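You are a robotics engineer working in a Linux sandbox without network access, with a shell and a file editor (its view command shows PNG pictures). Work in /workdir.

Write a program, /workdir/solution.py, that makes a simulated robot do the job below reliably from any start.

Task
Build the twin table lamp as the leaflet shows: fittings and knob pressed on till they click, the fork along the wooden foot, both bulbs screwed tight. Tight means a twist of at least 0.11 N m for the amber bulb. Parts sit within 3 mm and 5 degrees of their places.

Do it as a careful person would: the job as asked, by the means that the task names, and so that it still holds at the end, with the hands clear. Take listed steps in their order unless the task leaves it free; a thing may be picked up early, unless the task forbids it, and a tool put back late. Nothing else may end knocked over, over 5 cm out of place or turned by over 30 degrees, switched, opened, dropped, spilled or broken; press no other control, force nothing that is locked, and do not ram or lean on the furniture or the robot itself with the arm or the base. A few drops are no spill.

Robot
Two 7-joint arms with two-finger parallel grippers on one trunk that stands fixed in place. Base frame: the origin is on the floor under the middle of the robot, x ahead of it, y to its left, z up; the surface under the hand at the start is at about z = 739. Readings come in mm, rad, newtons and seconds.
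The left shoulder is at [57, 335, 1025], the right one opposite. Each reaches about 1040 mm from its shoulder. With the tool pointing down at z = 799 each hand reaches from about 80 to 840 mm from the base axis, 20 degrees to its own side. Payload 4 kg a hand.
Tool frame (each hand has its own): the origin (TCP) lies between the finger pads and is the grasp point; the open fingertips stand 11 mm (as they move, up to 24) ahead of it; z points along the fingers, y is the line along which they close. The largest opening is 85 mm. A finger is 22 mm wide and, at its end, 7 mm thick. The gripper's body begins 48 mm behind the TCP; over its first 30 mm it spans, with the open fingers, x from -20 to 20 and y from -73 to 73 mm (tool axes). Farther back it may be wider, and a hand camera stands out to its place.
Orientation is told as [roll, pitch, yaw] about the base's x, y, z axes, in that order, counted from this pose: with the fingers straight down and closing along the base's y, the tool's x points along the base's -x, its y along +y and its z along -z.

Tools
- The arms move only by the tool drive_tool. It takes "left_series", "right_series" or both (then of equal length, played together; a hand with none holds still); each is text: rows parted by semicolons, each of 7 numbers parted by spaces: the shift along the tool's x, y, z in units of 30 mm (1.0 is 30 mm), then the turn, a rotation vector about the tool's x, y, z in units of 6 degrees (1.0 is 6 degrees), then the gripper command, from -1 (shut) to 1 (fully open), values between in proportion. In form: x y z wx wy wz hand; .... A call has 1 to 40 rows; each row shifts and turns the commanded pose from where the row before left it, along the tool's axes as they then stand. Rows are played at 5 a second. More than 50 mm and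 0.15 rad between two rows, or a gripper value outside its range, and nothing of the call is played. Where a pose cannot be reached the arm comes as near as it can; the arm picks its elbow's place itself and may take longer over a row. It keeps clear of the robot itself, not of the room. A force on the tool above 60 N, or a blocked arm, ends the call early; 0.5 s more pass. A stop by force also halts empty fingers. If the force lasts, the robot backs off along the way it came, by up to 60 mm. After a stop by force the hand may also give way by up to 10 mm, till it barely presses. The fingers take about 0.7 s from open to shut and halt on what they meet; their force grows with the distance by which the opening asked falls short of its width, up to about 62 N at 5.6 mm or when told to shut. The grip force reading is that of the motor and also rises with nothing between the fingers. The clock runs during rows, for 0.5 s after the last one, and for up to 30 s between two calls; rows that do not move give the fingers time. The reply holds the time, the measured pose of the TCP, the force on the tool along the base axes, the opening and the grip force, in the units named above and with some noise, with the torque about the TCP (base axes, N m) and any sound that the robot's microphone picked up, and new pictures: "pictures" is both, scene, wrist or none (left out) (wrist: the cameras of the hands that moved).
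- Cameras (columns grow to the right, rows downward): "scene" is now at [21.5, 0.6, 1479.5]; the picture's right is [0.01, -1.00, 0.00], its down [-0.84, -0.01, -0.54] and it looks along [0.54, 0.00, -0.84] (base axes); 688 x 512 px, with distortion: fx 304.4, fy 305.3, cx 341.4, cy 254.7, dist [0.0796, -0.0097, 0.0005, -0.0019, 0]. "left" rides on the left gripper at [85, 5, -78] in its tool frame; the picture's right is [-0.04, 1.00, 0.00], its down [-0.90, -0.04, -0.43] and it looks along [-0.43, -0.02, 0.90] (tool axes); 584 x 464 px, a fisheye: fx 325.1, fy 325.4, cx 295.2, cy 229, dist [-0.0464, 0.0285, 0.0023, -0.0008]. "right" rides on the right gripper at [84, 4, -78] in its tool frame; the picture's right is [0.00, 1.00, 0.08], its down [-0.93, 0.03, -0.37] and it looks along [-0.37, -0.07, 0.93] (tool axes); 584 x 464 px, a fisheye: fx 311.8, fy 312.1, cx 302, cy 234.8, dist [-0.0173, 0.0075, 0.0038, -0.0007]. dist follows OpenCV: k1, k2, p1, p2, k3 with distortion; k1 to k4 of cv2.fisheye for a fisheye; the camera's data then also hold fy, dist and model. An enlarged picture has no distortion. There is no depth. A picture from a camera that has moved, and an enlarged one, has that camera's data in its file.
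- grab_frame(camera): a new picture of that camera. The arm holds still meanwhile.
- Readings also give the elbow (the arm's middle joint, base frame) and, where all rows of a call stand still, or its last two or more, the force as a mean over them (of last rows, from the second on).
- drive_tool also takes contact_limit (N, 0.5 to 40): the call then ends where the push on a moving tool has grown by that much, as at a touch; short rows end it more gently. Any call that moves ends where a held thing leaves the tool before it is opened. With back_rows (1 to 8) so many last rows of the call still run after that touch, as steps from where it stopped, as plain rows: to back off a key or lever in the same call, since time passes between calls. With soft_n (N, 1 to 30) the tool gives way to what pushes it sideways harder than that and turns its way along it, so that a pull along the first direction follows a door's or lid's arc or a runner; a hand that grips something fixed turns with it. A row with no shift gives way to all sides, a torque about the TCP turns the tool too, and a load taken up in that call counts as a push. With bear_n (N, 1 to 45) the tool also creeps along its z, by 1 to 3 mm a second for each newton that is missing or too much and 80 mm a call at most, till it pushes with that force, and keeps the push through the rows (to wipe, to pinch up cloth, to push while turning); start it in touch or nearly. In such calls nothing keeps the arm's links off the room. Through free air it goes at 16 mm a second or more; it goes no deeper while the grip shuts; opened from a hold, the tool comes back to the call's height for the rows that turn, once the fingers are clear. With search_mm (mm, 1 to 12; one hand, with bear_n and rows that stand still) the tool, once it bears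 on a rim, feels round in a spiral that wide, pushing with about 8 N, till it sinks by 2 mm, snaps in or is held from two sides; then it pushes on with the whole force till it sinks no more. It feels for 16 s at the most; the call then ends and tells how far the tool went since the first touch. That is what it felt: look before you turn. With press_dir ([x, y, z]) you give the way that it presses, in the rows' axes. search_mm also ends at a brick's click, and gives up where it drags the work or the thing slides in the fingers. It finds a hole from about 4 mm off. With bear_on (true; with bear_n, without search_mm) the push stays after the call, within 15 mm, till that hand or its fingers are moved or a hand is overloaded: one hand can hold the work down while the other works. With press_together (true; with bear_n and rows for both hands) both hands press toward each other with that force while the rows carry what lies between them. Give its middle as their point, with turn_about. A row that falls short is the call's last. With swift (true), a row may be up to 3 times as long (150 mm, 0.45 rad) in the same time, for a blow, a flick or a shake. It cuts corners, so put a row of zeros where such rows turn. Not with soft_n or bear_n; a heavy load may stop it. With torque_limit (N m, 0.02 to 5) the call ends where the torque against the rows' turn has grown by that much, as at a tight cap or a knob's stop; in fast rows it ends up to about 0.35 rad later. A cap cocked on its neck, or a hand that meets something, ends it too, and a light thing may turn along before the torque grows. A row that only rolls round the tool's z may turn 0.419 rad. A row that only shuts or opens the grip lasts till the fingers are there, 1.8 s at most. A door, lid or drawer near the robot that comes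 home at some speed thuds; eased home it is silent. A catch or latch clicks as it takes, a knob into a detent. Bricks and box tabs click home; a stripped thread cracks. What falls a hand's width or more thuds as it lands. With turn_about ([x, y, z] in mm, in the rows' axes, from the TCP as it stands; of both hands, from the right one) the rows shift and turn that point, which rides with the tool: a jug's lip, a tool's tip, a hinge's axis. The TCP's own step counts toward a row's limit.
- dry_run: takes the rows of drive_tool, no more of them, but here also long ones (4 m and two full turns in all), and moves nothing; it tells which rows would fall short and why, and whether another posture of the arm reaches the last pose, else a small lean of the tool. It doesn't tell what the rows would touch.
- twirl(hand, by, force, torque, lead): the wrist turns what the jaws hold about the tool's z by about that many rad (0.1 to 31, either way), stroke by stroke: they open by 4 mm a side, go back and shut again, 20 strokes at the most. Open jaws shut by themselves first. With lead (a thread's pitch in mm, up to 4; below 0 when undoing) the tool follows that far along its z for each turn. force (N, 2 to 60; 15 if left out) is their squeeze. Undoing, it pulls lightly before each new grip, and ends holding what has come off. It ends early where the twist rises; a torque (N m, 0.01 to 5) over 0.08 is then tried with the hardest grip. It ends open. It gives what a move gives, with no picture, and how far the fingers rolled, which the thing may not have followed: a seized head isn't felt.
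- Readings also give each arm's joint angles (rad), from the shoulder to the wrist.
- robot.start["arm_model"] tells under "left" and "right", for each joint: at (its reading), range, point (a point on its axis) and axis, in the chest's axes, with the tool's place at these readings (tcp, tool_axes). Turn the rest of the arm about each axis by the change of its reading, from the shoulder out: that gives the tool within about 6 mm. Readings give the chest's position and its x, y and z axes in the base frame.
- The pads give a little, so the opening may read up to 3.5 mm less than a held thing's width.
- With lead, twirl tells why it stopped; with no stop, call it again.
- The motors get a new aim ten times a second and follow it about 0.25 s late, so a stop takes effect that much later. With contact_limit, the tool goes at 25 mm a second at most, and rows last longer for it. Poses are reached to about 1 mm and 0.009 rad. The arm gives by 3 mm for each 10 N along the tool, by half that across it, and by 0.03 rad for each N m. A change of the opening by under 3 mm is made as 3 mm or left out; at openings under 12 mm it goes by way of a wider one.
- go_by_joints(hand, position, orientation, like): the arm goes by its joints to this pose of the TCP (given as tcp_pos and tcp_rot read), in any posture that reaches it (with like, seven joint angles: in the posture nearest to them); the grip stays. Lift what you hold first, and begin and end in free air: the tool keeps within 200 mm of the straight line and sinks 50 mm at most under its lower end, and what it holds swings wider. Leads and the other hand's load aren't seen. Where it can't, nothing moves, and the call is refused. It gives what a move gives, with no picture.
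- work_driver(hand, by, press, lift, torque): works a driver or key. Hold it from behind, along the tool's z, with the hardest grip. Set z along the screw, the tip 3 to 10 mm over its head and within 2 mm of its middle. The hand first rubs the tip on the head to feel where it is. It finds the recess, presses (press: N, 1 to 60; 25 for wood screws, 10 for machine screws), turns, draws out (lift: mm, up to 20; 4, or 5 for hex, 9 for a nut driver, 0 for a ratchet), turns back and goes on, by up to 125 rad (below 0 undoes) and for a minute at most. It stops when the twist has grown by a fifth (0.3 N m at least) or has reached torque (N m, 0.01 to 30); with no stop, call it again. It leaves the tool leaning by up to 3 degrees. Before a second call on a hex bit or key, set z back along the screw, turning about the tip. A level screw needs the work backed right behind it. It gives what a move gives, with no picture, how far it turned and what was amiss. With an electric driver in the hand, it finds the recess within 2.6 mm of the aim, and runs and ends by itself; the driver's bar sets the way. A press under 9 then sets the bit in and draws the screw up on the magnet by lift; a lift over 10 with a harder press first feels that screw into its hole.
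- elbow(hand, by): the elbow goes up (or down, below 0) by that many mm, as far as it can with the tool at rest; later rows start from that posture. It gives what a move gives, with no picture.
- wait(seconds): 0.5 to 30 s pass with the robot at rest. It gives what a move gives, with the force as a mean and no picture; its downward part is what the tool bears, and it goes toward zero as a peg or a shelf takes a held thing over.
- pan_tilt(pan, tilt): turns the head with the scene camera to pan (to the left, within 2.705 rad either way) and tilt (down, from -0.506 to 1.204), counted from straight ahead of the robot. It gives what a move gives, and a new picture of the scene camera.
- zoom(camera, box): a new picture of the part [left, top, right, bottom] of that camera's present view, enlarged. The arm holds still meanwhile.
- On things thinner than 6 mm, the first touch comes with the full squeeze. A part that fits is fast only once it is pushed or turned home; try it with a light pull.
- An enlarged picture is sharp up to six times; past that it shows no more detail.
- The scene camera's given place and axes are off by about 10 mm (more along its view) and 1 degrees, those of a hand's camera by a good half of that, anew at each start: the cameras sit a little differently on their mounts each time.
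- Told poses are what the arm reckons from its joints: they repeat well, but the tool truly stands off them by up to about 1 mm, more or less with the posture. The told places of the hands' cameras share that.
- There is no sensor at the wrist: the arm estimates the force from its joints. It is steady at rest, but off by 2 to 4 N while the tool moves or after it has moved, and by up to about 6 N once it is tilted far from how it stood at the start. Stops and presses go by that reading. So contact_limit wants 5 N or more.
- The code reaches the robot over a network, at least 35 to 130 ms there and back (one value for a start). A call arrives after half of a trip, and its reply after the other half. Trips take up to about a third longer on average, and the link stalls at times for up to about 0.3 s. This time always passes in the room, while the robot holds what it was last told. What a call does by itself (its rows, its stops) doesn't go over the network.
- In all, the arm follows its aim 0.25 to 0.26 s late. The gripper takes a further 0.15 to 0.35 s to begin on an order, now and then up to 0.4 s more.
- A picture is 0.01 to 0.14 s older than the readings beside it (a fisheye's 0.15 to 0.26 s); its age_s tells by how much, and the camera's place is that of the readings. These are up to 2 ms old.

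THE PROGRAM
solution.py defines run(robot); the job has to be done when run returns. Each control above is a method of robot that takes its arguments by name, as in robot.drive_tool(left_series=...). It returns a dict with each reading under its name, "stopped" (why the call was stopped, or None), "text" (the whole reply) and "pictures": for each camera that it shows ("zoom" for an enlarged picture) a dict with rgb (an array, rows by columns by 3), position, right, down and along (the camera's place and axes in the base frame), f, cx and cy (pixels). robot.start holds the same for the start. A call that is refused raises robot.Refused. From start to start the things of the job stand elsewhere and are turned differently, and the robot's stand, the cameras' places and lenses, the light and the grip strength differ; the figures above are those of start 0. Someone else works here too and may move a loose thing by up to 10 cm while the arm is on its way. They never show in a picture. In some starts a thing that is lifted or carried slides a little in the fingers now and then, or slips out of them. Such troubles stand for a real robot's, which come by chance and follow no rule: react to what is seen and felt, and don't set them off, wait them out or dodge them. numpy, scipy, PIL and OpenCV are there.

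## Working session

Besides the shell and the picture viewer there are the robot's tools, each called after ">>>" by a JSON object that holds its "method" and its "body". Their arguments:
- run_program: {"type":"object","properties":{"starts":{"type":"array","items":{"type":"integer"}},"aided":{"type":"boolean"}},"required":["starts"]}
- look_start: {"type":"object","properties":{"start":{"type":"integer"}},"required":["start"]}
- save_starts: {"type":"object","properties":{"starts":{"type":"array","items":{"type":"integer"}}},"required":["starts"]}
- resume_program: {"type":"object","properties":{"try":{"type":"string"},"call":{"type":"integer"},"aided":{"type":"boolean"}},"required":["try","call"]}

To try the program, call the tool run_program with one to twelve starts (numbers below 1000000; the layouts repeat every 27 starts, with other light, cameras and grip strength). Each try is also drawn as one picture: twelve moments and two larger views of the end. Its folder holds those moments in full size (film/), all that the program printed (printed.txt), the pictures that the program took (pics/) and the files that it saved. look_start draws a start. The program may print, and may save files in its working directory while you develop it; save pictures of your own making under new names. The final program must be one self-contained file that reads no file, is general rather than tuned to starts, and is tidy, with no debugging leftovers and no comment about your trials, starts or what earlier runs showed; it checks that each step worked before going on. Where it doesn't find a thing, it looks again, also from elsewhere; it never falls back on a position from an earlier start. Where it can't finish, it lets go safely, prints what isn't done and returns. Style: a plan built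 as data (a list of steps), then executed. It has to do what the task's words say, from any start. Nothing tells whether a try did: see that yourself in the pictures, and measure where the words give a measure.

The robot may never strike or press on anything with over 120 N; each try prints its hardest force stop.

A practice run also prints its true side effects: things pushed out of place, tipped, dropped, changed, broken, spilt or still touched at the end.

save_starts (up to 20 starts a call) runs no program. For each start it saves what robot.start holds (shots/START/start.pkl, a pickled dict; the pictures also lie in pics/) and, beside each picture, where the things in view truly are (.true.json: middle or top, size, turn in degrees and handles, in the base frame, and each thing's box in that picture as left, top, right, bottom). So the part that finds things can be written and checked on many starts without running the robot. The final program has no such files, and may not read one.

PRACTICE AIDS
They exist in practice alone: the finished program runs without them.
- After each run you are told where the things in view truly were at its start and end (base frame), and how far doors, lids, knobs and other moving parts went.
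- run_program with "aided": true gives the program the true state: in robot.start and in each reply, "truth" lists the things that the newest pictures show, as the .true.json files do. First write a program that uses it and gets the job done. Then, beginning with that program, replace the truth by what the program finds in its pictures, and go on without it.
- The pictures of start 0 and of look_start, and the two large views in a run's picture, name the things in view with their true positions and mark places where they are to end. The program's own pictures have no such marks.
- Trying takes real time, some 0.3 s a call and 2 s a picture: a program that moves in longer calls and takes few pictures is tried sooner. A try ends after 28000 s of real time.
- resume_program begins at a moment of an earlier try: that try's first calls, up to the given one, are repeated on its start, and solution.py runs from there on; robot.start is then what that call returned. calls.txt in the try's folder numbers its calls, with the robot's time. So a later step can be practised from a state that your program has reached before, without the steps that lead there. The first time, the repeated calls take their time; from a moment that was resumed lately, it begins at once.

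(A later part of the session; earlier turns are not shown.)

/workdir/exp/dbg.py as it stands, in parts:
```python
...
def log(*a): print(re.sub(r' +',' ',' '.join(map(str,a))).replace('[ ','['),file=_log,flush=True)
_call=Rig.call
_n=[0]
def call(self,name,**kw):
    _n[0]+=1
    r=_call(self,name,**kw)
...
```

>>> {"method": "run_program", "body": {"starts": [543,544,545,546,547,548]}}

```text
start 543: the program ran to its end; ended at 1268 s after 528 calls; force stops 0; side effects: none; picture: runs/050_start543/film.png
truly, at the start (base frame, mm): wooden lamp foot middle [585.0, 85.0, 765.0], turned -80.0 degrees; drilled pipe shade middle [653.0, 304.0, 771.0], turned -18.0 degrees; drilled pipe shade middle [724.0, 315.0, 771.0], turned -71.0 degrees; black dimmer knob middle [676.0, 147.0, 747.0], turned -117.0 degrees; white stem pipe middle [572.0, 244.0, 776.0], turned -86.0 degrees; grey pipe fork middle [757.0, 121.0, 789.0], turned -72.0 degrees; red end cap middle [715.0, -185.0, 748.0], turned 36.0 degrees; black lamp holder middle [364.0, -122.0, 761.0], turned -87.0 degrees; amber bulb middle [738.0, -84.0, 752.0], turned -152.0 degrees; black lamp holder middle [438.0, -18.0, 761.0], turned -50.0 degrees; amber bulb middle [518.0, -186.0, 752.0], turned -56.0 degrees; blue gland nut middle [496.0, 424.0, 762.0], turned -104.0 degrees; opal bulb middle [595.0, 400.0, 769.0], turned -104.0 degrees; white cable gland middle [544.0, 412.0, 758.0], turned -104.0 degrees; four-hole block middle [604.0, -85.0, 748.0], turned -81.0 degrees; drilled parts block middle [544.0, 412.0, 750.0], turned -104.0 degrees
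truly, at the end (base frame, mm): wooden lamp foot middle [585.0, 85.0, 765.0], turned -80.0 degrees; drilled pipe shade middle [606.0, 29.0, 932.0], turned -48.0 degrees; drilled pipe shade middle [586.0, 145.0, 932.0], turned -11.0 degrees; black dimmer knob middle [568.0, 26.0, 780.0], turned -132.0 degrees; white stem pipe middle [596.0, 87.0, 812.0], turned -101.0 degrees; grey pipe fork middle [596.0, 87.0, 863.0], turned -80.0 degrees; red end cap middle [596.0, 87.0, 888.0], turned 81.0 degrees; black lamp holder middle [586.0, 145.0, 905.0], turned -42.0 degrees; amber bulb middle [586.0, 145.0, 940.0], turned -171.0 degrees; black lamp holder middle [607.0, 29.0, 905.0], turned 54.0 degrees; amber bulb middle [606.0, 29.0, 941.0], turned 74.0 degrees; cream lamp holder middle [513.0, 509.0, 757.0], turned -97.0 degrees; blue gland nut middle [496.0, 424.0, 762.0], turned -104.0 degrees; silver reflector cone middle [584.0, 499.0, 753.0], turned 133.0 degrees; white cable gland middle [544.0, 412.0, 758.0], turned -104.0 degrees; opal bulb middle [595.0, 400.0, 769.0], turned -104.0 degrees
The lamp is built.

start 544: the program ran to its end; ended at 991 s after 453 calls; force stops 0; side effects: none; picture: runs/050_start544/film.png
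truly, at the start (base frame, mm): wooden lamp foot middle [489.0, -75.0, 771.0], turned -179.0 degrees; drilled pipe shade middle [488.0, 148.0, 777.0], turned 102.0 degrees; drilled pipe shade middle [724.0, 201.0, 777.0], turned 35.0 degrees; black dimmer knob middle [699.0, -366.0, 751.0], turned 22.0 degrees; white stem pipe middle [569.0, 69.0, 782.0], turned -71.0 degrees; grey pipe fork middle [740.0, -33.0, 796.0], turned -101.0 degrees; red end cap middle [646.0, -144.0, 752.0], turned -77.0 degrees; black lamp holder middle [426.0, -325.0, 766.0], turned -156.0 degrees; amber bulb middle [656.0, 1.0, 757.0], turned 148.0 degrees; black lamp holder middle [606.0, -337.0, 767.0], turned -119.0 degrees; amber bulb middle [744.0, -161.0, 757.0], turned 89.0 degrees; four-hole block middle [621.0, -248.0, 752.0], turned -87.0 degrees; blue gland nut middle [529.0, 265.0, 767.0], turned -106.0 degrees; opal bulb middle [632.0, 237.0, 775.0], turned -106.0 degrees; white cable gland middle [579.0, 252.0, 763.0], turned -106.0 degrees; drilled parts block middle [579.0, 252.0, 754.0], turned -106.0 degrees
truly, at the end (base frame, mm): wooden lamp foot middle [489.0, -75.0, 771.0], turned -180.0 degrees; drilled pipe shade middle [428.0, -87.0, 945.0], turned 87.0 degrees; drilled pipe shade middle [550.0, -86.0, 945.0], turned -11.0 degrees; black dimmer knob middle [431.0, -47.0, 786.0], turned 66.0 degrees; white stem pipe middle [489.0, -87.0, 819.0], turned -87.0 degrees; grey pipe fork middle [489.0, -87.0, 873.0], turned -180.0 degrees; red end cap middle [489.0, -87.0, 900.0], turned -122.0 degrees; black lamp holder middle [427.0, -87.0, 917.0], turned -130.0 degrees; amber bulb middle [551.0, -87.0, 954.0], turned -110.0 degrees; black lamp holder middle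 [551.0, -87.0, 917.0], turned 123.0 degrees; amber bulb middle [428.0, -87.0, 954.0], turned -79.0 degrees; black lamp body middle [668.0, 642.0, 803.0], turned -29.0 degrees; cream lamp holder middle [483.0, 329.0, 762.0], turned -84.0 degrees; slim shade jar middle [707.0, 414.0, 786.0], turned -63.0 degrees; silver reflector cone middle [638.0, 341.0, 759.0], turned 110.0 degrees; blue gland nut middle [529.0, 265.0, 767.0], turned -106.0 degrees
The lamp is built.

start 545: the program ran to its end; ended at 1041 s after 462 calls; force stops 0; side effects: none; picture: runs/050_start545/film.png
truly, at the start (base frame, mm): wooden lamp foot middle [531.0, 33.0, 763.0], turned 84.0 degrees; drilled pipe shade middle [504.0, 184.0, 769.0], turned -51.0 degrees; drilled pipe shade middle [675.0, -17.0, 769.0], turned -34.0 degrees; black dimmer knob middle [592.0, 250.0, 745.0], turned 42.0 degrees; white stem pipe middle [643.0, 45.0, 774.0], turned -62.0 degrees; grey pipe fork middle [755.0, 91.0, 787.0], turned 0.0 degrees; red end cap middle [726.0, -118.0, 746.0], turned -155.0 degrees; black lamp holder middle [813.0, -274.0, 759.0], turned -4.0 degrees; amber bulb middle [669.0, 148.0, 750.0], turned 157.0 degrees; black lamp holder middle [540.0, -281.0, 759.0], turned 109.0 degrees; amber bulb middle [496.0, -130.0, 750.0], turned -170.0 degrees; four-hole block middle [653.0, -205.0, 745.0], turned -107.0 degrees; opal bulb middle [675.0, 273.0, 767.0], turned -140.0 degrees; white cable gland middle [642.0, 313.0, 756.0], turned -140.0 degrees; blue gland nut middle [610.0, 350.0, 760.0], turned -140.0 degrees; drilled parts block middle [642.0, 313.0, 747.0], turned -140.0 degrees
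truly, at the end (base frame, mm): wooden lamp foot middle [530.0, 33.0, 763.0], turned 84.0 degrees; drilled pipe shade middle [525.0, 93.0, 929.0], turned -138.0 degrees; drilled pipe shade middle [513.0, -24.0, 929.0], turned -54.0 degrees; black dimmer knob middle [562.0, 85.0, 778.0], turned 12.0 degrees; white stem pipe middle [519.0, 34.0, 809.0], turned -62.0 degrees; grey pipe fork middle [519.0, 34.0, 860.0], turned -96.0 degrees; red end cap middle [519.0, 34.0, 885.0], turned -134.0 degrees; black lamp holder middle [513.0, -24.0, 902.0], turned 25.0 degrees; amber bulb middle [513.0, -24.0, 937.0], turned 47.0 degrees; black lamp holder middle [525.0, 93.0, 902.0], turned 154.0 degrees; amber bulb middle [525.0, 92.0, 937.0], turned -96.0 degrees; cream lamp holder middle [546.0, 416.0, 755.0], turned -49.0 degrees; silver reflector cone middle [664.0, 423.0, 751.0], turned 50.0 degrees; blue gland nut middle [610.0, 350.0, 760.0], turned -140.0 degrees; white cable gland middle [642.0, 313.0, 756.0], turned -140.0 degrees; black lamp body middle [751.0, 711.0, 793.0], turned -122.0 degrees
The lamp is built.

start 546: the program ran to its end; ended at 1025 s after 449 calls; force stops 0; side effects: none; picture: runs/050_start546/film.png
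truly, at the start (base frame, mm): wooden lamp foot middle [597.0, 17.0, 767.0], turned -91.0 degrees; drilled pipe shade middle [660.0, 168.0, 773.0], turned 96.0 degrees; drilled pipe shade middle [763.0, 199.0, 773.0], turned 47.0 degrees; black dimmer knob middle [734.0, -77.0, 749.0], turned 139.0 degrees; white stem pipe middle [467.0, 147.0, 778.0], turned -131.0 degrees; grey pipe fork middle [745.0, 79.0, 785.0], turned 151.0 degrees; red end cap middle [630.0, 276.0, 750.0], turned -141.0 degrees; black lamp holder middle [456.0, 64.0, 763.0], turned 180.0 degrees; amber bulb middle [411.0, -12.0, 754.0], turned 162.0 degrees; black lamp holder middle [601.0, -280.0, 763.0], turned -39.0 degrees; amber bulb middle [741.0, -241.0, 754.0], turned 6.0 degrees; blue gland nut middle [530.0, 289.0, 764.0], turned -60.0 degrees; four-hole block middle [591.0, -174.0, 750.0], turned -92.0 degrees; white cable gland middle [572.0, 314.0, 760.0], turned -60.0 degrees; opal bulb middle [616.0, 340.0, 771.0], turned -60.0 degrees; drilled parts block middle [572.0, 314.0, 752.0], turned -60.0 degrees
truly, at the end (base frame, mm): wooden lamp foot middle [598.0, 17.0, 767.0], turned -91.0 degrees; drilled pipe shade middle [609.0, 75.0, 931.0], turned 66.0 degrees; drilled pipe shade middle [608.0, -41.0, 931.0], turned 32.0 degrees; black dimmer knob middle [571.0, -37.0, 782.0], turned 154.0 degrees; white stem pipe middle [609.0, 17.0, 813.0], turned -131.0 degrees; grey pipe fork middle [609.0, 17.0, 863.0], turned 90.0 degrees; red end cap middle [609.0, 17.0, 888.0], turned 28.0 degrees; black lamp holder middle [608.0, -41.0, 905.0], turned 165.0 degrees; amber bulb middle [608.0, -40.0, 940.0], turned -121.0 degrees; black lamp holder middle [609.0, 75.0,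 905.0], turned 6.0 degrees; amber bulb middle [609.0, 75.0, 940.0], turned -113.0 degrees; cream lamp holder middle [570.0, 402.0, 759.0], turned -119.0 degrees; silver reflector cone middle [637.0, 418.0, 757.0], turned 101.0 degrees; opal bulb middle [616.0, 340.0, 771.0], turned -60.0 degrees; slim shade jar middle [756.0, 499.0, 786.0], turned -140.0 degrees; white cable gland middle [572.0, 314.0, 760.0], turned -60.0 degrees
The lamp is built.

start 547: the program ran to its end; ended at 1055 s after 491 calls; force stops 0; side effects: none; picture: runs/050_start547/film.png
truly, at the start (base frame, mm): wooden lamp foot middle [426.0, 59.0, 760.0], turned -87.0 degrees; drilled pipe shade middle [341.0, 248.0, 766.0], turned -122.0 degrees; drilled pipe shade middle [581.0, -12.0, 766.0], turned -176.0 degrees; black dimmer knob middle [672.0, 189.0, 742.0], turned -167.0 degrees; white stem pipe middle [474.0, 193.0, 771.0], turned -135.0 degrees; grey pipe fork middle [688.0, 64.0, 785.0], turned -103.0 degrees; red end cap middle [606.0, 115.0, 743.0], turned -110.0 degrees; black lamp holder middle [716.0, -125.0, 756.0], turned -137.0 degrees; amber bulb middle [403.0, -125.0, 747.0], turned 166.0 degrees; black lamp holder middle [494.0, -243.0, 756.0], turned -25.0 degrees; amber bulb middle [706.0, -236.0, 747.0], turned -93.0 degrees; four-hole block middle [552.0, -136.0, 742.0], turned -114.0 degrees; blue gland nut middle [487.0, 361.0, 757.0], turned -105.0 degrees; opal bulb middle [587.0, 334.0, 764.0], turned -105.0 degrees; white cable gland middle [536.0, 348.0, 753.0], turned -105.0 degrees; drilled parts block middle [536.0, 348.0, 744.0], turned -105.0 degrees
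truly, at the end (base frame, mm): wooden lamp foot middle [425.0, 59.0, 760.0], turned -88.0 degrees; drilled pipe shade middle [434.0, 119.0, 930.0], turned -136.0 degrees; drilled pipe shade middle [440.0, 0.0, 929.0], turned -161.0 degrees; black dimmer knob middle [401.0, 2.0, 775.0], turned 162.0 degrees; white stem pipe middle [437.0, 60.0, 807.0], turned -150.0 degrees; grey pipe fork middle [437.0, 60.0, 860.0], turned -87.0 degrees; red end cap middle [437.0, 60.0, 885.0], turned -155.0 degrees; black lamp holder middle [434.0, 119.0, 903.0], turned -106.0 degrees; amber bulb middle [434.0, 119.0, 939.0], turned -43.0 degrees; black lamp holder middle [440.0, 0.0, 902.0], turned 4.0 degrees; amber bulb middle [440.0, 0.0, 938.0], turned 18.0 degrees; cream lamp holder middle [501.0, 478.0, 752.0], turned -97.0 degrees; silver reflector cone middle [600.0, 471.0, 748.0], turned 76.0 degrees; blue gland nut middle [487.0, 361.0, 757.0], turned -105.0 degrees; slim shade jar middle [714.0, 567.0, 781.0], turned -64.0 degrees; white cable gland middle [536.0, 348.0, 753.0], turned -105.0 degrees
The lamp is built.

start 548: the program ran to its end; ended at 1349 s after 591 calls; force stops 0; side effects: none; picture: runs/050_start548/film.png
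truly, at the start (base frame, mm): wooden lamp foot middle [577.0, 51.0, 769.0], turned -90.0 degrees; drilled pipe shade middle [709.0, 197.0, 775.0], turned -158.0 degrees; drilled pipe shade middle [460.0, 112.0, 775.0], turned -79.0 degrees; black dimmer knob middle [372.0, 148.0, 750.0], turned -79.0 degrees; white stem pipe middle [416.0, 62.0, 780.0], turned -76.0 degrees; grey pipe fork middle [729.0, 52.0, 793.0], turned -105.0 degrees; red end cap middle [659.0, 26.0, 751.0], turned -113.0 degrees; black lamp holder middle [700.0, -95.0, 764.0], turned -94.0 degrees; amber bulb middle [614.0, 190.0, 755.0], turned 28.0 degrees; black lamp holder middle [462.0, -107.0, 764.0], turned 122.0 degrees; amber bulb middle [735.0, -172.0, 755.0], turned -154.0 degrees; four-hole block middle [589.0, -183.0, 751.0], turned 40.0 degrees; blue gland nut middle [495.0, 317.0, 765.0], turned -62.0 degrees; white cable gland middle [540.0, 340.0, 762.0], turned -62.0 degrees; opal bulb middle [587.0, 365.0, 773.0], turned -62.0 degrees; drilled parts block middle [540.0, 340.0, 753.0], turned -62.0 degrees
truly, at the end (base frame, mm): wooden lamp foot middle [577.0, 51.0, 769.0], turned -90.0 degrees; drilled pipe shade middle [589.0, 111.0, 938.0], turned -174.0 degrees; drilled pipe shade middle [589.0, -9.0, 938.0], turned -94.0 degrees; black dimmer knob middle [550.0, -5.0, 784.0], turned -98.0 degrees; white stem pipe middle [588.0, 51.0, 816.0], turned -107.0 degrees; grey pipe fork middle [588.0, 51.0, 868.0], turned -90.0 degrees; red end cap middle [588.0, 51.0, 894.0], turned 142.0 degrees; black lamp holder middle [589.0, 111.0, 911.0], turned -60.0 degrees; amber bulb middle [588.0, -9.0, 947.0], turned 45.0 degrees; black lamp holder middle [588.0, -9.0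, 911.0], turned 122.0 degrees; amber bulb middle [588.0, 111.0, 947.0], turned 150.0 degrees; cream lamp holder middle [550.0, 459.0, 761.0], turned -91.0 degrees; silver reflector cone middle [617.0, 437.0, 757.0], turned 97.0 degrees; opal bulb middle [587.0, 365.0, 773.0], turned -62.0 degrees; white cable gland middle [540.0, 340.0, 762.0], turned -62.0 degrees; slim shade jar middle [712.0, 454.0, 787.0], turned -99.0 degrees
first shade: the shade is not where it was
The lamp is built.
```

```bash
cd /workdir; cat > tools/sum.sh <<'EOF'
for d in runs/$1_start*; do echo "$d snaps $(grep -c 'heard: snap' $d/log.txt) thuds $(grep -c 'heard: thud' $d/log.txt) cracks $(grep -c 'crack' $d/log.txt) troubles $(grep -c TROUBLE $d/log.txt)"; done
EOF
sh tools/sum.sh 050; sh tools/h.sh 050_start548 | grep "twirl" | cut -c1-170 | head -12; cat src/00_head.py src/60_robot.py
```

```text
runs/050_start543 snaps 6 thuds 0 cracks 0 troubles 0
runs/050_start544 snaps 6 thuds 0 cracks 0 troubles 0
runs/050_start545 snaps 6 thuds 0 cracks 0 troubles 0
runs/050_start546 snaps 6 thuds 0 cracks 0 troubles 0
runs/050_start547 snaps 6 thuds 0 cracks 0 troubles 0
runs/050_start548 snaps 6 thuds 0 cracks 0 troubles 1
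 #349 twirl l {'left', 'by': 21.0, 'torque': 0.06} t 701.1 [587.5 -9.7 969.8] F [-0.9 -1.5 0.4] gap 50.8 TW ['fingers rolled: 13.98', 'strokes: 7']
 #350 twirl l {'left', 'by': 1.5, 'force': 25, 'torque': 0.3} t 714.3 [587.6 -9.8 969.8] F [-1. -0.7 -0.7] gap 50.8 TW ['fingers rolled: 0.209', 'strokes: 2']
 #351 twirl l {'left', 'by': 1.5, 'force': 25, 'torque': 0.3} t 727.1 [587.7 -9.7 970. ] F [-0.1 -0.4 1.7] gap 50.8 TW ['fingers rolled: 0.035', 'strokes: 2']
 #442 twirl l {'left', 'by': 21.0, 'torque': 0.06} t 980.6 [587.3 110.2 971.1] F [-0.8 -1.2 0.4] gap 50.8 ['fingers rolled: 12.217', 'strokes: 5']
 #443 twirl l {'left', 'by': 1.5, 'force': 25, 'torque': 0.3} t 1003.4 [587.6 109.5 970.1] F [-1.4 -0.2 0.5] gap 50.0 ['fingers rolled: 1.501', 'strokes: 2']
 #444 twirl l {'left', 'by': 1.5, 'force': 25, 'torque': 0.3} t 1018.0 [587.9 109.3 970.3] F [-0.6 -1. 1. ] gap 50.8 TW ['fingers rolled: 0.541', 'strokes: 2']
 #445 twirl l {'left', 'by': 1.5, 'force': 25, 'torque': 0.3} t 1030.8 [588. 109.3 970.6] F [-0.7 0. 0.9] gap 50.8 TW ['fingers rolled: 0.035', 'strokes: 2']
"""Builds the twin table lamp: knob, stem, fork, cap, two holders, two bulbs, two shades.

Lengths are in mm, angles in rad, forces in N. Poses are 4 x 4 matrices in the base frame.
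"""
import contextlib
import copy
import itertools
import re
from dataclasses import dataclass
from functools import cached_property, lru_cache

import cv2
import numpy as np
from numpy.linalg import inv as inverse
from scipy import ndimage
from scipy.optimize import least_squares
from scipy.spatial import ConvexHull
from scipy.spatial.transform import Rotation

# ---------------------------------------------------------------- the robot

DOWN = np.diag([-1.0, 1.0, -1.0, 1.0])
PITCH = 2.8  # of the bulbs' thread


class Trouble(Exception):
    """A step did not go as it should."""


def tool_pose(position, yaw, lean=(0, 0)):
    return shift(position) @ turn([lean[0], lean[1], 0]) @ turn(Z * yaw) @ DOWN


def zoom_box(picture, rays):
    """The box, in a camera's plain picture, that holds the rays (given in the camera's axes)."""
    matrix = np.array([[picture["f"], 0, picture["cx"]], [0, picture.get("fy", picture["f"]), picture["cy"]], Z])
    project = cv2.fisheye.projectPoints if picture.get("model") == "fisheye" else cv2.projectPoints
    bending = np.array(picture.get("dist", np.zeros(4)), float)
    pixels = project(np.array(rays, float)[:, None], np.zeros(3), np.zeros(3), matrix, bending)[0][:, 0]
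    size = np.array(picture["rgb"].shape[1::-1])
    low = np.clip(pixels.min(0), 0, size - 40)
    return [round(float(v)) for v in (*low, *np.clip(pixels.max(0), low + 40, size))]


def cone(point, radius):
    """Four rays that graze a ball about the point, which is given in a camera's axes."""
    return [point + sign * radius * unit(np.cross(point, axis)) for axis in (X, Y) for sign in (-1, 1)]


class Arm:
    """One arm with its gripper and its camera."""

    def __init__(self, rig, hand):
        self.rig, self.hand, self.side = rig, hand, 1 if hand == "left" else -1
        start = rig.robot.start
        model = start["arm_model"][hand]
        shoulder, elbow, wrist = np.array(model["point"])[[1, 3, 5]]
        self.shoulder = np.array(start["chest position"]) + shoulder @ np.array(start["chest axes"])
        self.upper, self.fore, self.last = length(elbow - shoulder), length(wrist - elbow), length(model["tcp"] - wrist)
        self.lens, self.plain = Lens(), start["pictures"][hand]
        self.told_mount = inverse(self.pose) @ told_pose(self.plain)
        self.reach = self.upper + self.fore - 8
        self.parking = tool_pose([470, self.side * 560, 1020], self.side * np.pi)
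        self.asked_gap, self.hold = WIDEST, None

    def reading(self, name):
        return np.array(self.rig.readings[f"{self.hand}_{name}"], float)

    @property
    def pose(self):
        axes = Rotation.from_euler("xyz", self.reading("tcp_rot")).as_matrix()
        return frame(*axes.T, self.reading("tcp_pos")) @ DOWN

    @property
    def position(self):
        return self.reading("tcp_pos")

    @property
    def gap(self):
        return float(self.reading("finger_gap"))

    @property
    def mount(self):
        """The camera's true pose in the tool frame."""
        return self.told_mount @ self.lens.fix

    def wrist(self, pose):
        return pose[:3, 3] - self.last * pose[:3, 2]

    def easy_yaw(self, pose):
        """The yaw at which the last joint is in the middle of its range."""
        return heading(self.wrist(pose) - self.shoulder) + self.side * np.pi

    def coordinates(self, pose):
        """Position, yaw and lean of a pose, with the yaw on the branch that the last joint can take."""
        lean, middle = swing(-Z, pose[:3, 2]), self.easy_yaw(pose)
        return np.array([*pose[:3, 3], middle + wrap(heading(-(turn(-lean) @ pose)[:3, 0]) - middle), *lean[:2]])

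    def reaches(self, pose):
        """Whether the wrist is in reach and clear of the trunk and the other arm."""
        wrist = self.wrist(pose)
        return 290 < length(wrist - self.shoulder) < self.reach and wrist[0] > 220 and self.side * wrist[1] > -230

    def strain(self, pose):
        """How awkward a pose is: 0 if it is easy, infinite if the joints cannot take it."""
        if not self.reaches(pose):
            return np.inf
        span = self.wrist(pose) - self.shoulder
        far, out = length(span), unit(span)
        along = (self.upper ** 2 - self.fore ** 2 + far ** 2) / (2 * far)
        elbow = out * along + unit(Z - out * out[2]) * np.sqrt(self.upper ** 2 - along ** 2)
        forearm = unit(span - elbow)
        inward = np.cross(forearm, pose[:3, 2]) @ unit(np.cross(Z, out))
        roll = abs(self.coordinates(pose)[3] - self.easy_yaw(pose))
        if roll > 2.6 or angle(forearm, pose[:3, 2]) > 1.95 or elbow[:2] @ unit(span[:2]) < 25:
            return np.inf
        return max(0, far - self.reach + 50) / 25 + max(0, roll - 1.8) + 0.1 * roll + 4 * max(0, 0.4 - inward)

    def raised(self, pose, height):
        """The pose at another height, drawn toward the shoulder as far as the arm's length demands."""
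        pose = shift(Z * (height - pose[2, 3])) @ pose
        span = self.wrist(pose) - self.shoulder
        excess = length(span[:2]) - np.sqrt(max((self.reach - 12) ** 2 - span[2] ** 2, 0))
        return shift(-unit(span * [1, 1, 0]) * max(excess, 0)) @ pose

    def climb(self, pose, rise):
        """Waypoints that lead up from the pose, as steeply as the arm's length allows."""
        stages = [self.raised(pose, pose[2, 3] + height) for height in spaced(0, rise, 50)[1:] if rise > 5]
        return [stage for stage, above in zip(stages, stages[1:]) if length((above - pose)[:2, 3]) > 1] + stages[-1:]

    def line(self, start, end, step, swivel, eased=False):
        """Poses from start (left out) to end, at most step and swivel apart."""
        a, b = self.coordinates(start), self.coordinates(end)
        if length(rotation_vector(inverse(start) @ end)) < 0.1:
            b[3] = a[3] + wrap(b[3] - a[3])
        span = max(length((b - a)[:3]) / step, (abs(b - a)[3] + length((b - a)[4:])) / swivel, 1e-3)
        count = int(np.ceil(span)) + (2 if eased and span > 0.3 else 0)
        pace = np.minimum(np.minimum(np.arange(1, count + 1), np.arange(count, 0, -1)), 3 if eased else 1)
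        return [tool_pose(c[:3], c[3], c[4:]) for c in a + np.outer(np.cumsum(pace) / pace.sum(), b - a)]

    def path(self, waypoints, step, swivel, eased=False):
        return [pose for a, b in zip(waypoints, waypoints[1:]) for pose in self.line(a, b, step, swivel, eased)]

    def series(self, poses):
        """The rows that take the tool from where it is through the poses."""
        steps = [inverse(a) @ b for a, b in zip([self.pose, *poses], poses)]
        grip = np.clip(2 * self.asked_gap / WIDEST - 1, -1, 1)
        rows = [[*step[:3, 3] / 30, *np.degrees(rotation_vector(step)) / 6, grip] for step in steps]
        return {f"{self.hand}_series": "; ".join(" ".join(f"{v:.5f}" for v in row) for row in rows)}

    def can_follow(self, waypoints):
        try:
            reply = self.rig.call("dry_run", **self.series(self.path([self.pose, *waypoints], 300, 0.7)))
        except Trouble:
            return False
        return "fall short" not in reply["text"]

    def drive(self, poses, **options):
        reply = self.rig.call("drive_tool", **self.series(poses), **options)
        if self.hold and ("left the tool" in (reply["stopped"] or "") or self.gap < self.hold.width / 2):
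            kind, self.hold = self.hold.part.kind, None
            raise Trouble(f"the {kind} slipped out of the fingers")
        return reply

    def go(self, *waypoints, step=40):
        """Moves through free air, in straight lines through the waypoints."""
        poses = self.path([self.pose, *waypoints], step, 0.125, True) + [waypoints[-1]]
        for chunk in np.array_split(np.array(poses), (len(poses) + 39) // 40):
            stopped = self.drive(list(chunk))["stopped"]
            off = inverse(self.pose) @ chunk[-1]
            if stopped or length(off[:3, 3]) > 9 or length(rotation_vector(off)) > 0.024:
                raise Trouble(f"the {self.hand} arm stopped short: {stopped or 'out of reach'}")

    def feel(self, pose, limit=8, step=3):
        """Moves slowly to the pose; tells whether a touch ended the move."""
        return bool(self.drive(self.line(self.pose, pose, step, 0.03, True)[:40], contact_limit=limit)["stopped"])

    def bear(self, force, **options):
        """Pushes straight down; past 45 N the arm's springiness adds the rest."""
        self.drive([self.pose] * 6, bear_n=min(force, 45), press_dir=(-self.pose[2, :3]).tolist(), **options)
        if force > 45 and not self.rig.clicked:
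            self.drive([shift(-Z * depth) @ self.pose for depth in spaced(0, 0.35 * (force - 45), 0.7)])

    def settle(self, pose):
        """Takes out what a move has left over."""
        for _ in range(2):
            off = pose[:3, 3] - self.position
            if length(off) > 1.0:
                self.go(shift(off - 0.3 * unit(off)) @ self.pose)

    def unwind(self):
        """Rolls the last joint away from the end of its range."""
        joint = self.reading("joint angles")[6]
        by = self.side * (np.clip(joint, -1.8, 1.8) - joint)
        if abs(by) > 0.05:
            self.drive([self.pose @ turn(Z * roll) for roll in spaced(0, by, 0.14)[1:]])

    def untwist(self):
        """Goes back to the elbow-up posture if the shoulder or the wrist has flipped over."""
        joints = self.reading("joint angles")
        if max(abs(joints[[0, 2, 4]])) > 1.5 or min(joints[[1, 5]]) < 0:
            self.rig.call("go_by_joints", hand=self.hand, position=self.position.tolist(),
                          orientation=self.reading("tcp_rot").tolist(), like=[-0.5 * self.side, 0.4, 0, 1.4, 0, 1.3, 0])

    def twirl(self, by, squeeze, torque):
        """Turns the bulb between the fingers; returns how far they rolled and whether the torque was reached."""
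        lead = PITCH if by > 0 else -PITCH
        reply = self.rig.call("twirl", hand=self.hand, by=by, force=squeeze, torque=torque, lead=lead)
        return reply["fingers rolled"], "twist" in (reply["stopped"] or "")

    def open_to(self, gap):
        self.asked_gap, self.hold = min(gap, WIDEST), None
        self.drive([self.pose] * 3)

    def look(self, point, radius):
        """An enlarged picture of a ball about the point."""
        return self.picture(cone(apply(inverse(self.pose @ self.mount), point), radius))

    def look_wide(self):
        return self.picture(cone(Z - 0.05 * Y, 0.878))

    def picture(self, rays):
        reply = self.rig.call("zoom", camera=self.hand, box=zoom_box(self.plain, rays))
        fingers = [(finger_shape(round(arm.gap)), arm.pose) for arm in self.rig.arms if arm is self or arm.hold]
        return View(reply["pictures"]["zoom"], self.lens, fingers)


class Rig:
    """The robot, with its newest readings and whether it has heard a part click home."""

    def __init__(self, robot):
        self.robot, self.readings = robot, dict(robot.start)
        self.clicked = False
        self.arms = [Arm(self, "left"), Arm(self, "right")]
        self.lens, self.plain = Lens(), self.call("pan_tilt", pan=0, tilt=0.95)["pictures"]["scene"]

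    def look(self, point, radius):
        """An enlarged picture of a ball about the point, by the head's camera."""
        box = zoom_box(self.plain, cone(apply(inverse(told_pose(self.plain)), point), radius))
        hands = [(shape, arm.pose) for arm in self.arms for shape in (PALM, finger_shape(round(arm.gap)))]
        return View(self.call("zoom", camera="scene", box=box)["pictures"]["zoom"], self.lens, hands)

    def call(self, name, **arguments):
        try:
            reply = getattr(self.robot, name)(**arguments)
        except self.robot.Refused as refusal:
            raise Trouble(f"{name} was refused: {refusal}") from refusal
        self.readings.update(reply)
        self.clicked |= bool(re.search(r"heard:.*snap", reply["text"]))
        return reply
```

```bash
cd /workdir; ls shots | tr '\n' ' '; ls *.png exp/*.png 2>/dev/null | head
```

```text
0 1 10 108 109 11 110 111 112 113 114 115 116 117 118 119 135 136 137 138 139 140 141 142 143 144 145 146 162 163 164 165 166 167 168 169 170 171 172 173 189 190 191 192 193 194 195 196 197 198 199 2 200 216 217 218 219 220 221 222 223 224 225 226 227 3 4 5 6 7 8 9 
```

>>> {"method": "run_program", "body": {"starts": [819,820,821,822,823,824]}}

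```text
start 819: the program ran to its end; ended at 1155 s after 515 calls; force stops 0; side effects: none; picture: runs/051_start819/film.png
truly, at the start (base frame, mm): wooden lamp foot middle [565.0, 57.0, 767.0], turned -175.0 degrees; drilled pipe shade middle [611.0, 296.0, 773.0], turned -39.0 degrees; drilled pipe shade middle [728.0, 161.0, 773.0], turned 149.0 degrees; black dimmer knob middle [698.0, 15.0, 749.0], turned -74.0 degrees; white stem pipe middle [650.0, 144.0, 778.0], turned -95.0 degrees; grey pipe fork middle [805.0, 44.0, 791.0], turned -86.0 degrees; red end cap middle [701.0, 267.0, 750.0], turned 171.0 degrees; black lamp holder middle [525.0, -89.0, 763.0], turned 170.0 degrees; amber bulb middle [685.0, -66.0, 754.0], turned -82.0 degrees; black lamp holder middle [592.0, -179.0, 763.0], turned -132.0 degrees; amber bulb middle [705.0, -233.0, 754.0], turned 180.0 degrees; four-hole block middle [692.0, -153.0, 750.0], turned -91.0 degrees; blue gland nut middle [580.0, 371.0, 764.0], turned -90.0 degrees; white cable gland middle [630.0, 370.0, 760.0], turned -90.0 degrees; opal bulb middle [682.0, 370.0, 771.0], turned -90.0 degrees; drilled parts block middle [630.0, 370.0, 751.0], turned -90.0 degrees
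truly, at the end (base frame, mm): wooden lamp foot middle [565.0, 56.0, 767.0], turned -175.0 degrees; drilled pipe shade middle [508.0, 40.0, 933.0], turned -24.0 degrees; drilled pipe shade middle [625.0, 51.0, 934.0], turned 134.0 degrees; black dimmer knob middle [508.0, 78.0, 782.0], turned -75.0 degrees; white stem pipe middle [566.0, 45.0, 813.0], turned -109.0 degrees; grey pipe fork middle [566.0, 45.0, 865.0], turned -175.0 degrees; red end cap middle [566.0, 45.0, 890.0], turned 156.0 degrees; black lamp holder middle [508.0, 40.0, 907.0], turned -175.0 degrees; amber bulb middle [508.0, 40.0, 942.0], turned 172.0 degrees; black lamp holder middle [625.0, 50.0, 907.0], turned -117.0 degrees; amber bulb middle [625.0, 50.0, 943.0], turned -163.0 degrees; cream lamp holder middle [573.0, 443.0, 759.0], turned -108.0 degrees; blue gland nut middle [580.0, 371.0, 764.0], turned -90.0 degrees; white cable gland middle [630.0, 370.0, 760.0], turned -90.0 degrees; silver reflector cone middle [692.0, 460.0, 756.0], turned 68.0 degrees; drilled parts block middle [630.0, 370.0, 751.0], turned -90.0 degrees
The lamp is built.

start 820: the program ran to its end; ended at 1571 s after 660 calls; force stops 0; side effects: none; picture: runs/051_start820/film.png
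truly, at the start (base frame, mm): wooden lamp foot middle [552.0, 29.0, 760.0], turned -36.0 degrees; drilled pipe shade middle [419.0, 168.0, 767.0], turned -83.0 degrees; drilled pipe shade middle [720.0, 196.0, 767.0], turned -53.0 degrees; black dimmer knob middle [751.0, -61.0, 743.0], turned -168.0 degrees; white stem pipe middle [565.0, 203.0, 771.0], turned -59.0 degrees; grey pipe fork middle [725.0, 98.0, 779.0], turned 61.0 degrees; red end cap middle [548.0, 273.0, 743.0], turned -165.0 degrees; black lamp holder middle [489.0, -186.0, 756.0], turned -139.0 degrees; amber bulb middle [780.0, -238.0, 747.0], turned 148.0 degrees; black lamp holder middle [771.0, -139.0, 756.0], turned 164.0 degrees; amber bulb middle [707.0, -253.0, 747.0], turned -61.0 degrees; four-hole block middle [613.0, -141.0, 743.0], turned -76.0 degrees; blue gland nut middle [512.0, 359.0, 757.0], turned -96.0 degrees; white cable gland middle [560.0, 354.0, 753.0], turned -96.0 degrees; opal bulb middle [611.0, 348.0, 765.0], turned -96.0 degrees; drilled parts block middle [560.0, 354.0, 745.0], turned -96.0 degrees
truly, at the end (base frame, mm): wooden lamp foot middle [552.0, 29.0, 760.0], turned -36.0 degrees; drilled pipe shade middle [512.0, 72.0, 924.0], turned -98.0 degrees; drilled pipe shade middle [606.0, 5.0, 924.0], turned -53.0 degrees; black dimmer knob middle [581.0, -23.0, 775.0], turned -153.0 degrees; white stem pipe middle [559.0, 39.0, 806.0], turned -74.0 degrees; grey pipe fork middle [559.0, 39.0, 856.0], turned -36.0 degrees; red end cap middle [559.0, 38.0, 881.0], turned -165.0 degrees; black lamp holder middle [606.0, 5.0, 898.0], turned -124.0 degrees; amber bulb middle [512.0, 72.0, 933.0], turned -171.0 degrees; black lamp holder middle [512.0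, 72.0, 898.0], turned -166.0 degrees; amber bulb middle [606.0, 5.0, 932.0], turned 151.0 degrees; cream lamp holder middle [474.0, 429.0, 753.0], turned -75.0 degrees; blue gland nut middle [512.0, 359.0, 757.0], turned -96.0 degrees; slim shade jar middle [711.0, 554.0, 779.0], turned -141.0 degrees; white cable gland middle [560.0, 354.0, 753.0], turned -96.0 degrees; opal bulb middle [611.0, 348.0, 765.0], turned -96.0 degrees
second bulb: the second holder is not where it was
second bulb: the holder is not where it was
The lamp is built.

start 821: the program ran to its end; ended at 1115 s after 474 calls; force stops 0; side effects: none; picture: runs/051_start821/film.png
truly, at the start (base frame, mm): wooden lamp foot middle [420.0, -77.0, 758.0], turned 145.0 degrees; drilled pipe shade middle [368.0, 201.0, 765.0], turned -40.0 degrees; drilled pipe shade middle [465.0, 129.0, 765.0], turned 98.0 degrees; black dimmer knob middle [621.0, -5.0, 740.0], turned 78.0 degrees; white stem pipe middle [553.0, 65.0, 769.0], turned -102.0 degrees; grey pipe fork middle [659.0, 138.0, 783.0], turned 9.0 degrees; red end cap middle [626.0, -128.0, 741.0], turned -179.0 degrees; black lamp holder middle [657.0, -337.0, 754.0], turned -2.0 degrees; amber bulb middle [717.0, -258.0, 745.0], turned -50.0 degrees; black lamp holder middle [444.0, -246.0, 754.0], turned -66.0 degrees; amber bulb middle [576.0, -29.0, 745.0], turned -37.0 degrees; blue gland nut middle [532.0, 280.0, 755.0], turned -82.0 degrees; white cable gland middle [581.0, 287.0, 751.0], turned -82.0 degrees; opal bulb middle [633.0, 295.0, 763.0], turned -82.0 degrees; drilled parts block middle [581.0, 287.0, 743.0], turned -82.0 degrees; peg block middle [659.0, 138.0, 750.0], turned -119.0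 degrees
truly, at the end (base frame, mm): wooden lamp foot middle [417.0, -80.0, 758.0], turned 145.0 degrees; drilled pipe shade middle [459.0, -122.0, 925.0], turned -71.0 degrees; drilled pipe shade middle [362.0, -56.0, 925.0], turned 83.0 degrees; black dimmer knob middle [387.0, -26.0, 773.0], turned 92.0 degrees; white stem pipe middle [411.0, -89.0, 805.0], turned -119.0 degrees; grey pipe fork middle [411.0, -89.0, 856.0], turned -35.0 degrees; red end cap middle [411.0, -89.0, 881.0], turned 121.0 degrees; black lamp holder middle [362.0, -55.0, 898.0], turned 43.0 degrees; amber bulb middle [363.0, -55.0, 933.0], turned 89.0 degrees; black lamp holder middle [459.0, -123.0, 898.0], turned -48.0 degrees; amber bulb middle [459.0, -123.0, 934.0], turned 152.0 degrees; slim shade jar middle [650.0, 451.0, 774.0], turned -40.0 degrees; black lamp body middle [647.0, 671.0, 789.0], turned -61.0 degrees; cream lamp holder middle [542.0, 367.0, 750.0], turned -119.0 degrees; silver reflector cone middle [608.0, 368.0, 749.0], turned 73.0 degrees; blue gland nut middle [532.0, 280.0, 755.0], turned -82.0 degrees
The lamp is built.

start 822: the program ran to its end; ended at 1268 s after 554 calls; force stops 0; side effects: none; picture: runs/051_start822/film.png
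truly, at the start (base frame, mm): wooden lamp foot middle [500.0, 25.0, 763.0], turned 71.0 degrees; drilled pipe shade middle [450.0, 248.0, 769.0], turned -46.0 degrees; drilled pipe shade middle [721.0, 243.0, 769.0], turned -34.0 degrees; black dimmer knob middle [542.0, -242.0, 744.0], turned 40.0 degrees; white stem pipe middle [584.0, 214.0, 774.0], turned -89.0 degrees; grey pipe fork middle [745.0, 91.0, 788.0], turned -103.0 degrees; red end cap middle [386.0, 135.0, 745.0], turned 111.0 degrees; black lamp holder middle [672.0, 117.0, 758.0], turned -125.0 degrees; amber bulb middle [744.0, -216.0, 749.0], turned -151.0 degrees; black lamp holder middle [525.0, -186.0, 758.0], turned 87.0 degrees; amber bulb middle [670.0, 22.0, 749.0], turned 116.0 degrees; blue gland nut middle [557.0, 337.0, 759.0], turned -87.0 degrees; four-hole block middle [642.0, -109.0, 744.0], turned -132.0 degrees; white cable gland middle [608.0, 340.0, 755.0], turned -87.0 degrees; drilled parts block middle [608.0, 340.0, 746.0], turned -87.0 degrees; opal bulb middle [662.0, 343.0, 767.0], turned -87.0 degrees
truly, at the end (base frame, mm): wooden lamp foot middle [500.0, 25.0, 763.0], turned 71.0 degrees; drilled pipe shade middle [510.0, 86.0, 934.0], turned -61.0 degrees; drilled pipe shade middle [468.0, -28.0, 934.0], turned -93.0 degrees; black dimmer knob middle [545.0, 70.0, 778.0], turned 126.0 degrees; white stem pipe middle [489.0, 29.0, 810.0], turned -104.0 degrees; grey pipe fork middle [489.0, 29.0, 864.0], turned -110.0 degrees; red end cap middle [489.0, 29.0, 890.0], turned 96.0 degrees; black lamp holder middle [468.0, -28.0, 907.0], turned -154.0 degrees; amber bulb middle [468.0, -28.0, 944.0], turned 18.0 degrees; black lamp holder middle [510.0, 86.0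, 907.0], turned 117.0 degrees; amber bulb middle [510.0, 86.0, 944.0], turned 97.0 degrees; cream lamp holder middle [519.0, 447.0, 754.0], turned -39.0 degrees; blue gland nut middle [557.0, 337.0, 759.0], turned -87.0 degrees; slim shade jar middle [748.0, 537.0, 781.0], turned -83.0 degrees; white cable gland middle [608.0, 340.0, 755.0], turned -87.0 degrees; silver reflector cone middle [696.0, 439.0, 751.0], turned 90.0 degrees
The lamp is built.

start 823: the program ran to its end; ended at 1219 s after 518 calls; force stops 0; side effects: none; picture: runs/051_start823/film.png
truly, at the start (base frame, mm): wooden lamp foot middle [468.0, 41.0, 762.0], turned 144.0 degrees; drilled pipe shade middle [505.0, 251.0, 768.0], turned 154.0 degrees; drilled pipe shade middle [658.0, 255.0, 768.0], turned -134.0 degrees; black dimmer knob middle [629.0, 161.0, 744.0], turned 163.0 degrees; white stem pipe middle [493.0, 158.0, 773.0], turned -82.0 degrees; grey pipe fork middle [726.0, 65.0, 786.0], turned -92.0 degrees; red end cap middle [734.0, -198.0, 745.0], turned -146.0 degrees; black lamp holder middle [699.0, -119.0, 758.0], turned 95.0 degrees; amber bulb middle [636.0, 102.0, 749.0], turned 146.0 degrees; black lamp holder middle [421.0, -168.0, 758.0], turned -164.0 degrees; amber bulb middle [614.0, -240.0, 749.0], turned 82.0 degrees; opal bulb middle [570.0, 344.0, 766.0], turned -138.0 degrees; white cable gland middle [535.0, 382.0, 755.0], turned -138.0 degrees; drilled parts block middle [535.0, 382.0, 746.0], turned -138.0 degrees; blue gland nut middle [503.0, 419.0, 759.0], turned -138.0 degrees; grey wall plate middle [728.0, 351.0, 786.0], turned -116.0 degrees
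truly, at the end (base frame, mm): wooden lamp foot middle [467.0, 41.0, 762.0], turned 142.0 degrees; drilled pipe shade middle [415.0, 68.0, 925.0], turned 139.0 degrees; drilled pipe shade middle [506.0, -4.0, 925.0], turned -164.0 degrees; black dimmer knob middle [440.0, 95.0, 776.0], turned 179.0 degrees; white stem pipe middle [460.0, 32.0, 807.0], turned -84.0 degrees; grey pipe fork middle [460.0, 32.0, 858.0], turned -38.0 degrees; red end cap middle [460.0, 32.0, 882.0], turned -163.0 degrees; black lamp holder middle [505.0, -4.0, 899.0], turned 107.0 degrees; amber bulb middle [415.0, 68.0, 934.0], turned -178.0 degrees; black lamp holder middle [415.0, 68.0, 899.0], turned -148.0 degrees; amber bulb middle [505.0, -4.0, 934.0], turned 122.0 degrees; cream lamp holder middle [451.0, 464.0, 754.0], turned -132.0 degrees; blue gland nut middle [503.0, 419.0, 759.0], turned -138.0 degrees; silver reflector cone middle [586.0, 458.0, 751.0], turned 101.0 degrees; white cable gland middle [535.0, 382.0, 755.0], turned -138.0 degrees; drilled parts block middle [535.0, 382.0, 746.0], turned -138.0 degrees
The lamp is built.

start 824: the program ran to its end; ended at 1180 s after 525 calls; force stops 0; side effects: none; picture: runs/051_start824/film.png
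truly, at the start (base frame, mm): wooden lamp foot middle [652.0, -115.0, 772.0], turned -84.0 degrees; drilled pipe shade middle [733.0, 171.0, 779.0], turned 67.0 degrees; drilled pipe shade middle [643.0, 136.0, 779.0], turned 170.0 degrees; black dimmer knob middle [787.0, -165.0, 755.0], turned 93.0 degrees; white stem pipe middle [545.0, -3.0, 783.0], turned -90.0 degrees; grey pipe fork middle [808.0, -64.0, 796.0], turned 83.0 degrees; red end cap middle [630.0, 56.0, 756.0], turned -108.0 degrees; black lamp holder middle [582.0, -357.0, 769.0], turned 133.0 degrees; amber bulb middle [520.0, -173.0, 760.0], turned 9.0 degrees; black lamp holder middle [472.0, -74.0, 768.0], turned 43.0 degrees; amber bulb middle [792.0, -252.0, 759.0], turned -7.0 degrees; blue gland nut middle [669.0, 266.0, 769.0], turned -111.0 degrees; cream lamp holder middle [618.0, 322.0, 765.0], turned -136.0 degrees; white cable gland middle [714.0, 249.0, 766.0], turned -111.0 degrees; drilled parts block middle [714.0, 249.0, 757.0], turned -111.0 degrees; opal bulb middle [762.0, 230.0, 777.0], turned -111.0 degrees
truly, at the end (base frame, mm): wooden lamp foot middle [551.0, -38.0, 772.0], turned -84.0 degrees; drilled pipe shade middle [556.0, 21.0, 935.0], turned 5.0 degrees; drilled pipe shade middle [567.0, -93.0, 935.0], turned 140.0 degrees; black dimmer knob middle [531.0, -94.0, 787.0], turned -61.0 degrees; white stem pipe middle [562.0, -37.0, 818.0], turned -117.0 degrees; grey pipe fork middle [562.0, -37.0, 868.0], turned 96.0 degrees; red end cap middle [562.0, -36.0, 893.0], turned -77.0 degrees; black lamp holder middle [556.0, 21.0, 909.0], turned -136.0 degrees; amber bulb middle [556.0, 21.0, 944.0], turned -48.0 degrees; black lamp holder middle [568.0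, -94.0, 909.0], turned 28.0 degrees; amber bulb middle [567.0, -93.0, 944.0], turned -168.0 degrees; cream lamp holder middle [618.0, 322.0, 765.0], turned -136.0 degrees; four-hole block middle [666.0, -319.0, 755.0], turned -138.0 degrees; blue gland nut middle [669.0, 266.0, 769.0], turned -111.0 degrees; silver reflector cone middle [725.0, 326.0, 761.0], turned 37.0 degrees; black lamp body middle [829.0, 659.0, 802.0], turned -101.0 degrees
The lamp is built.
```

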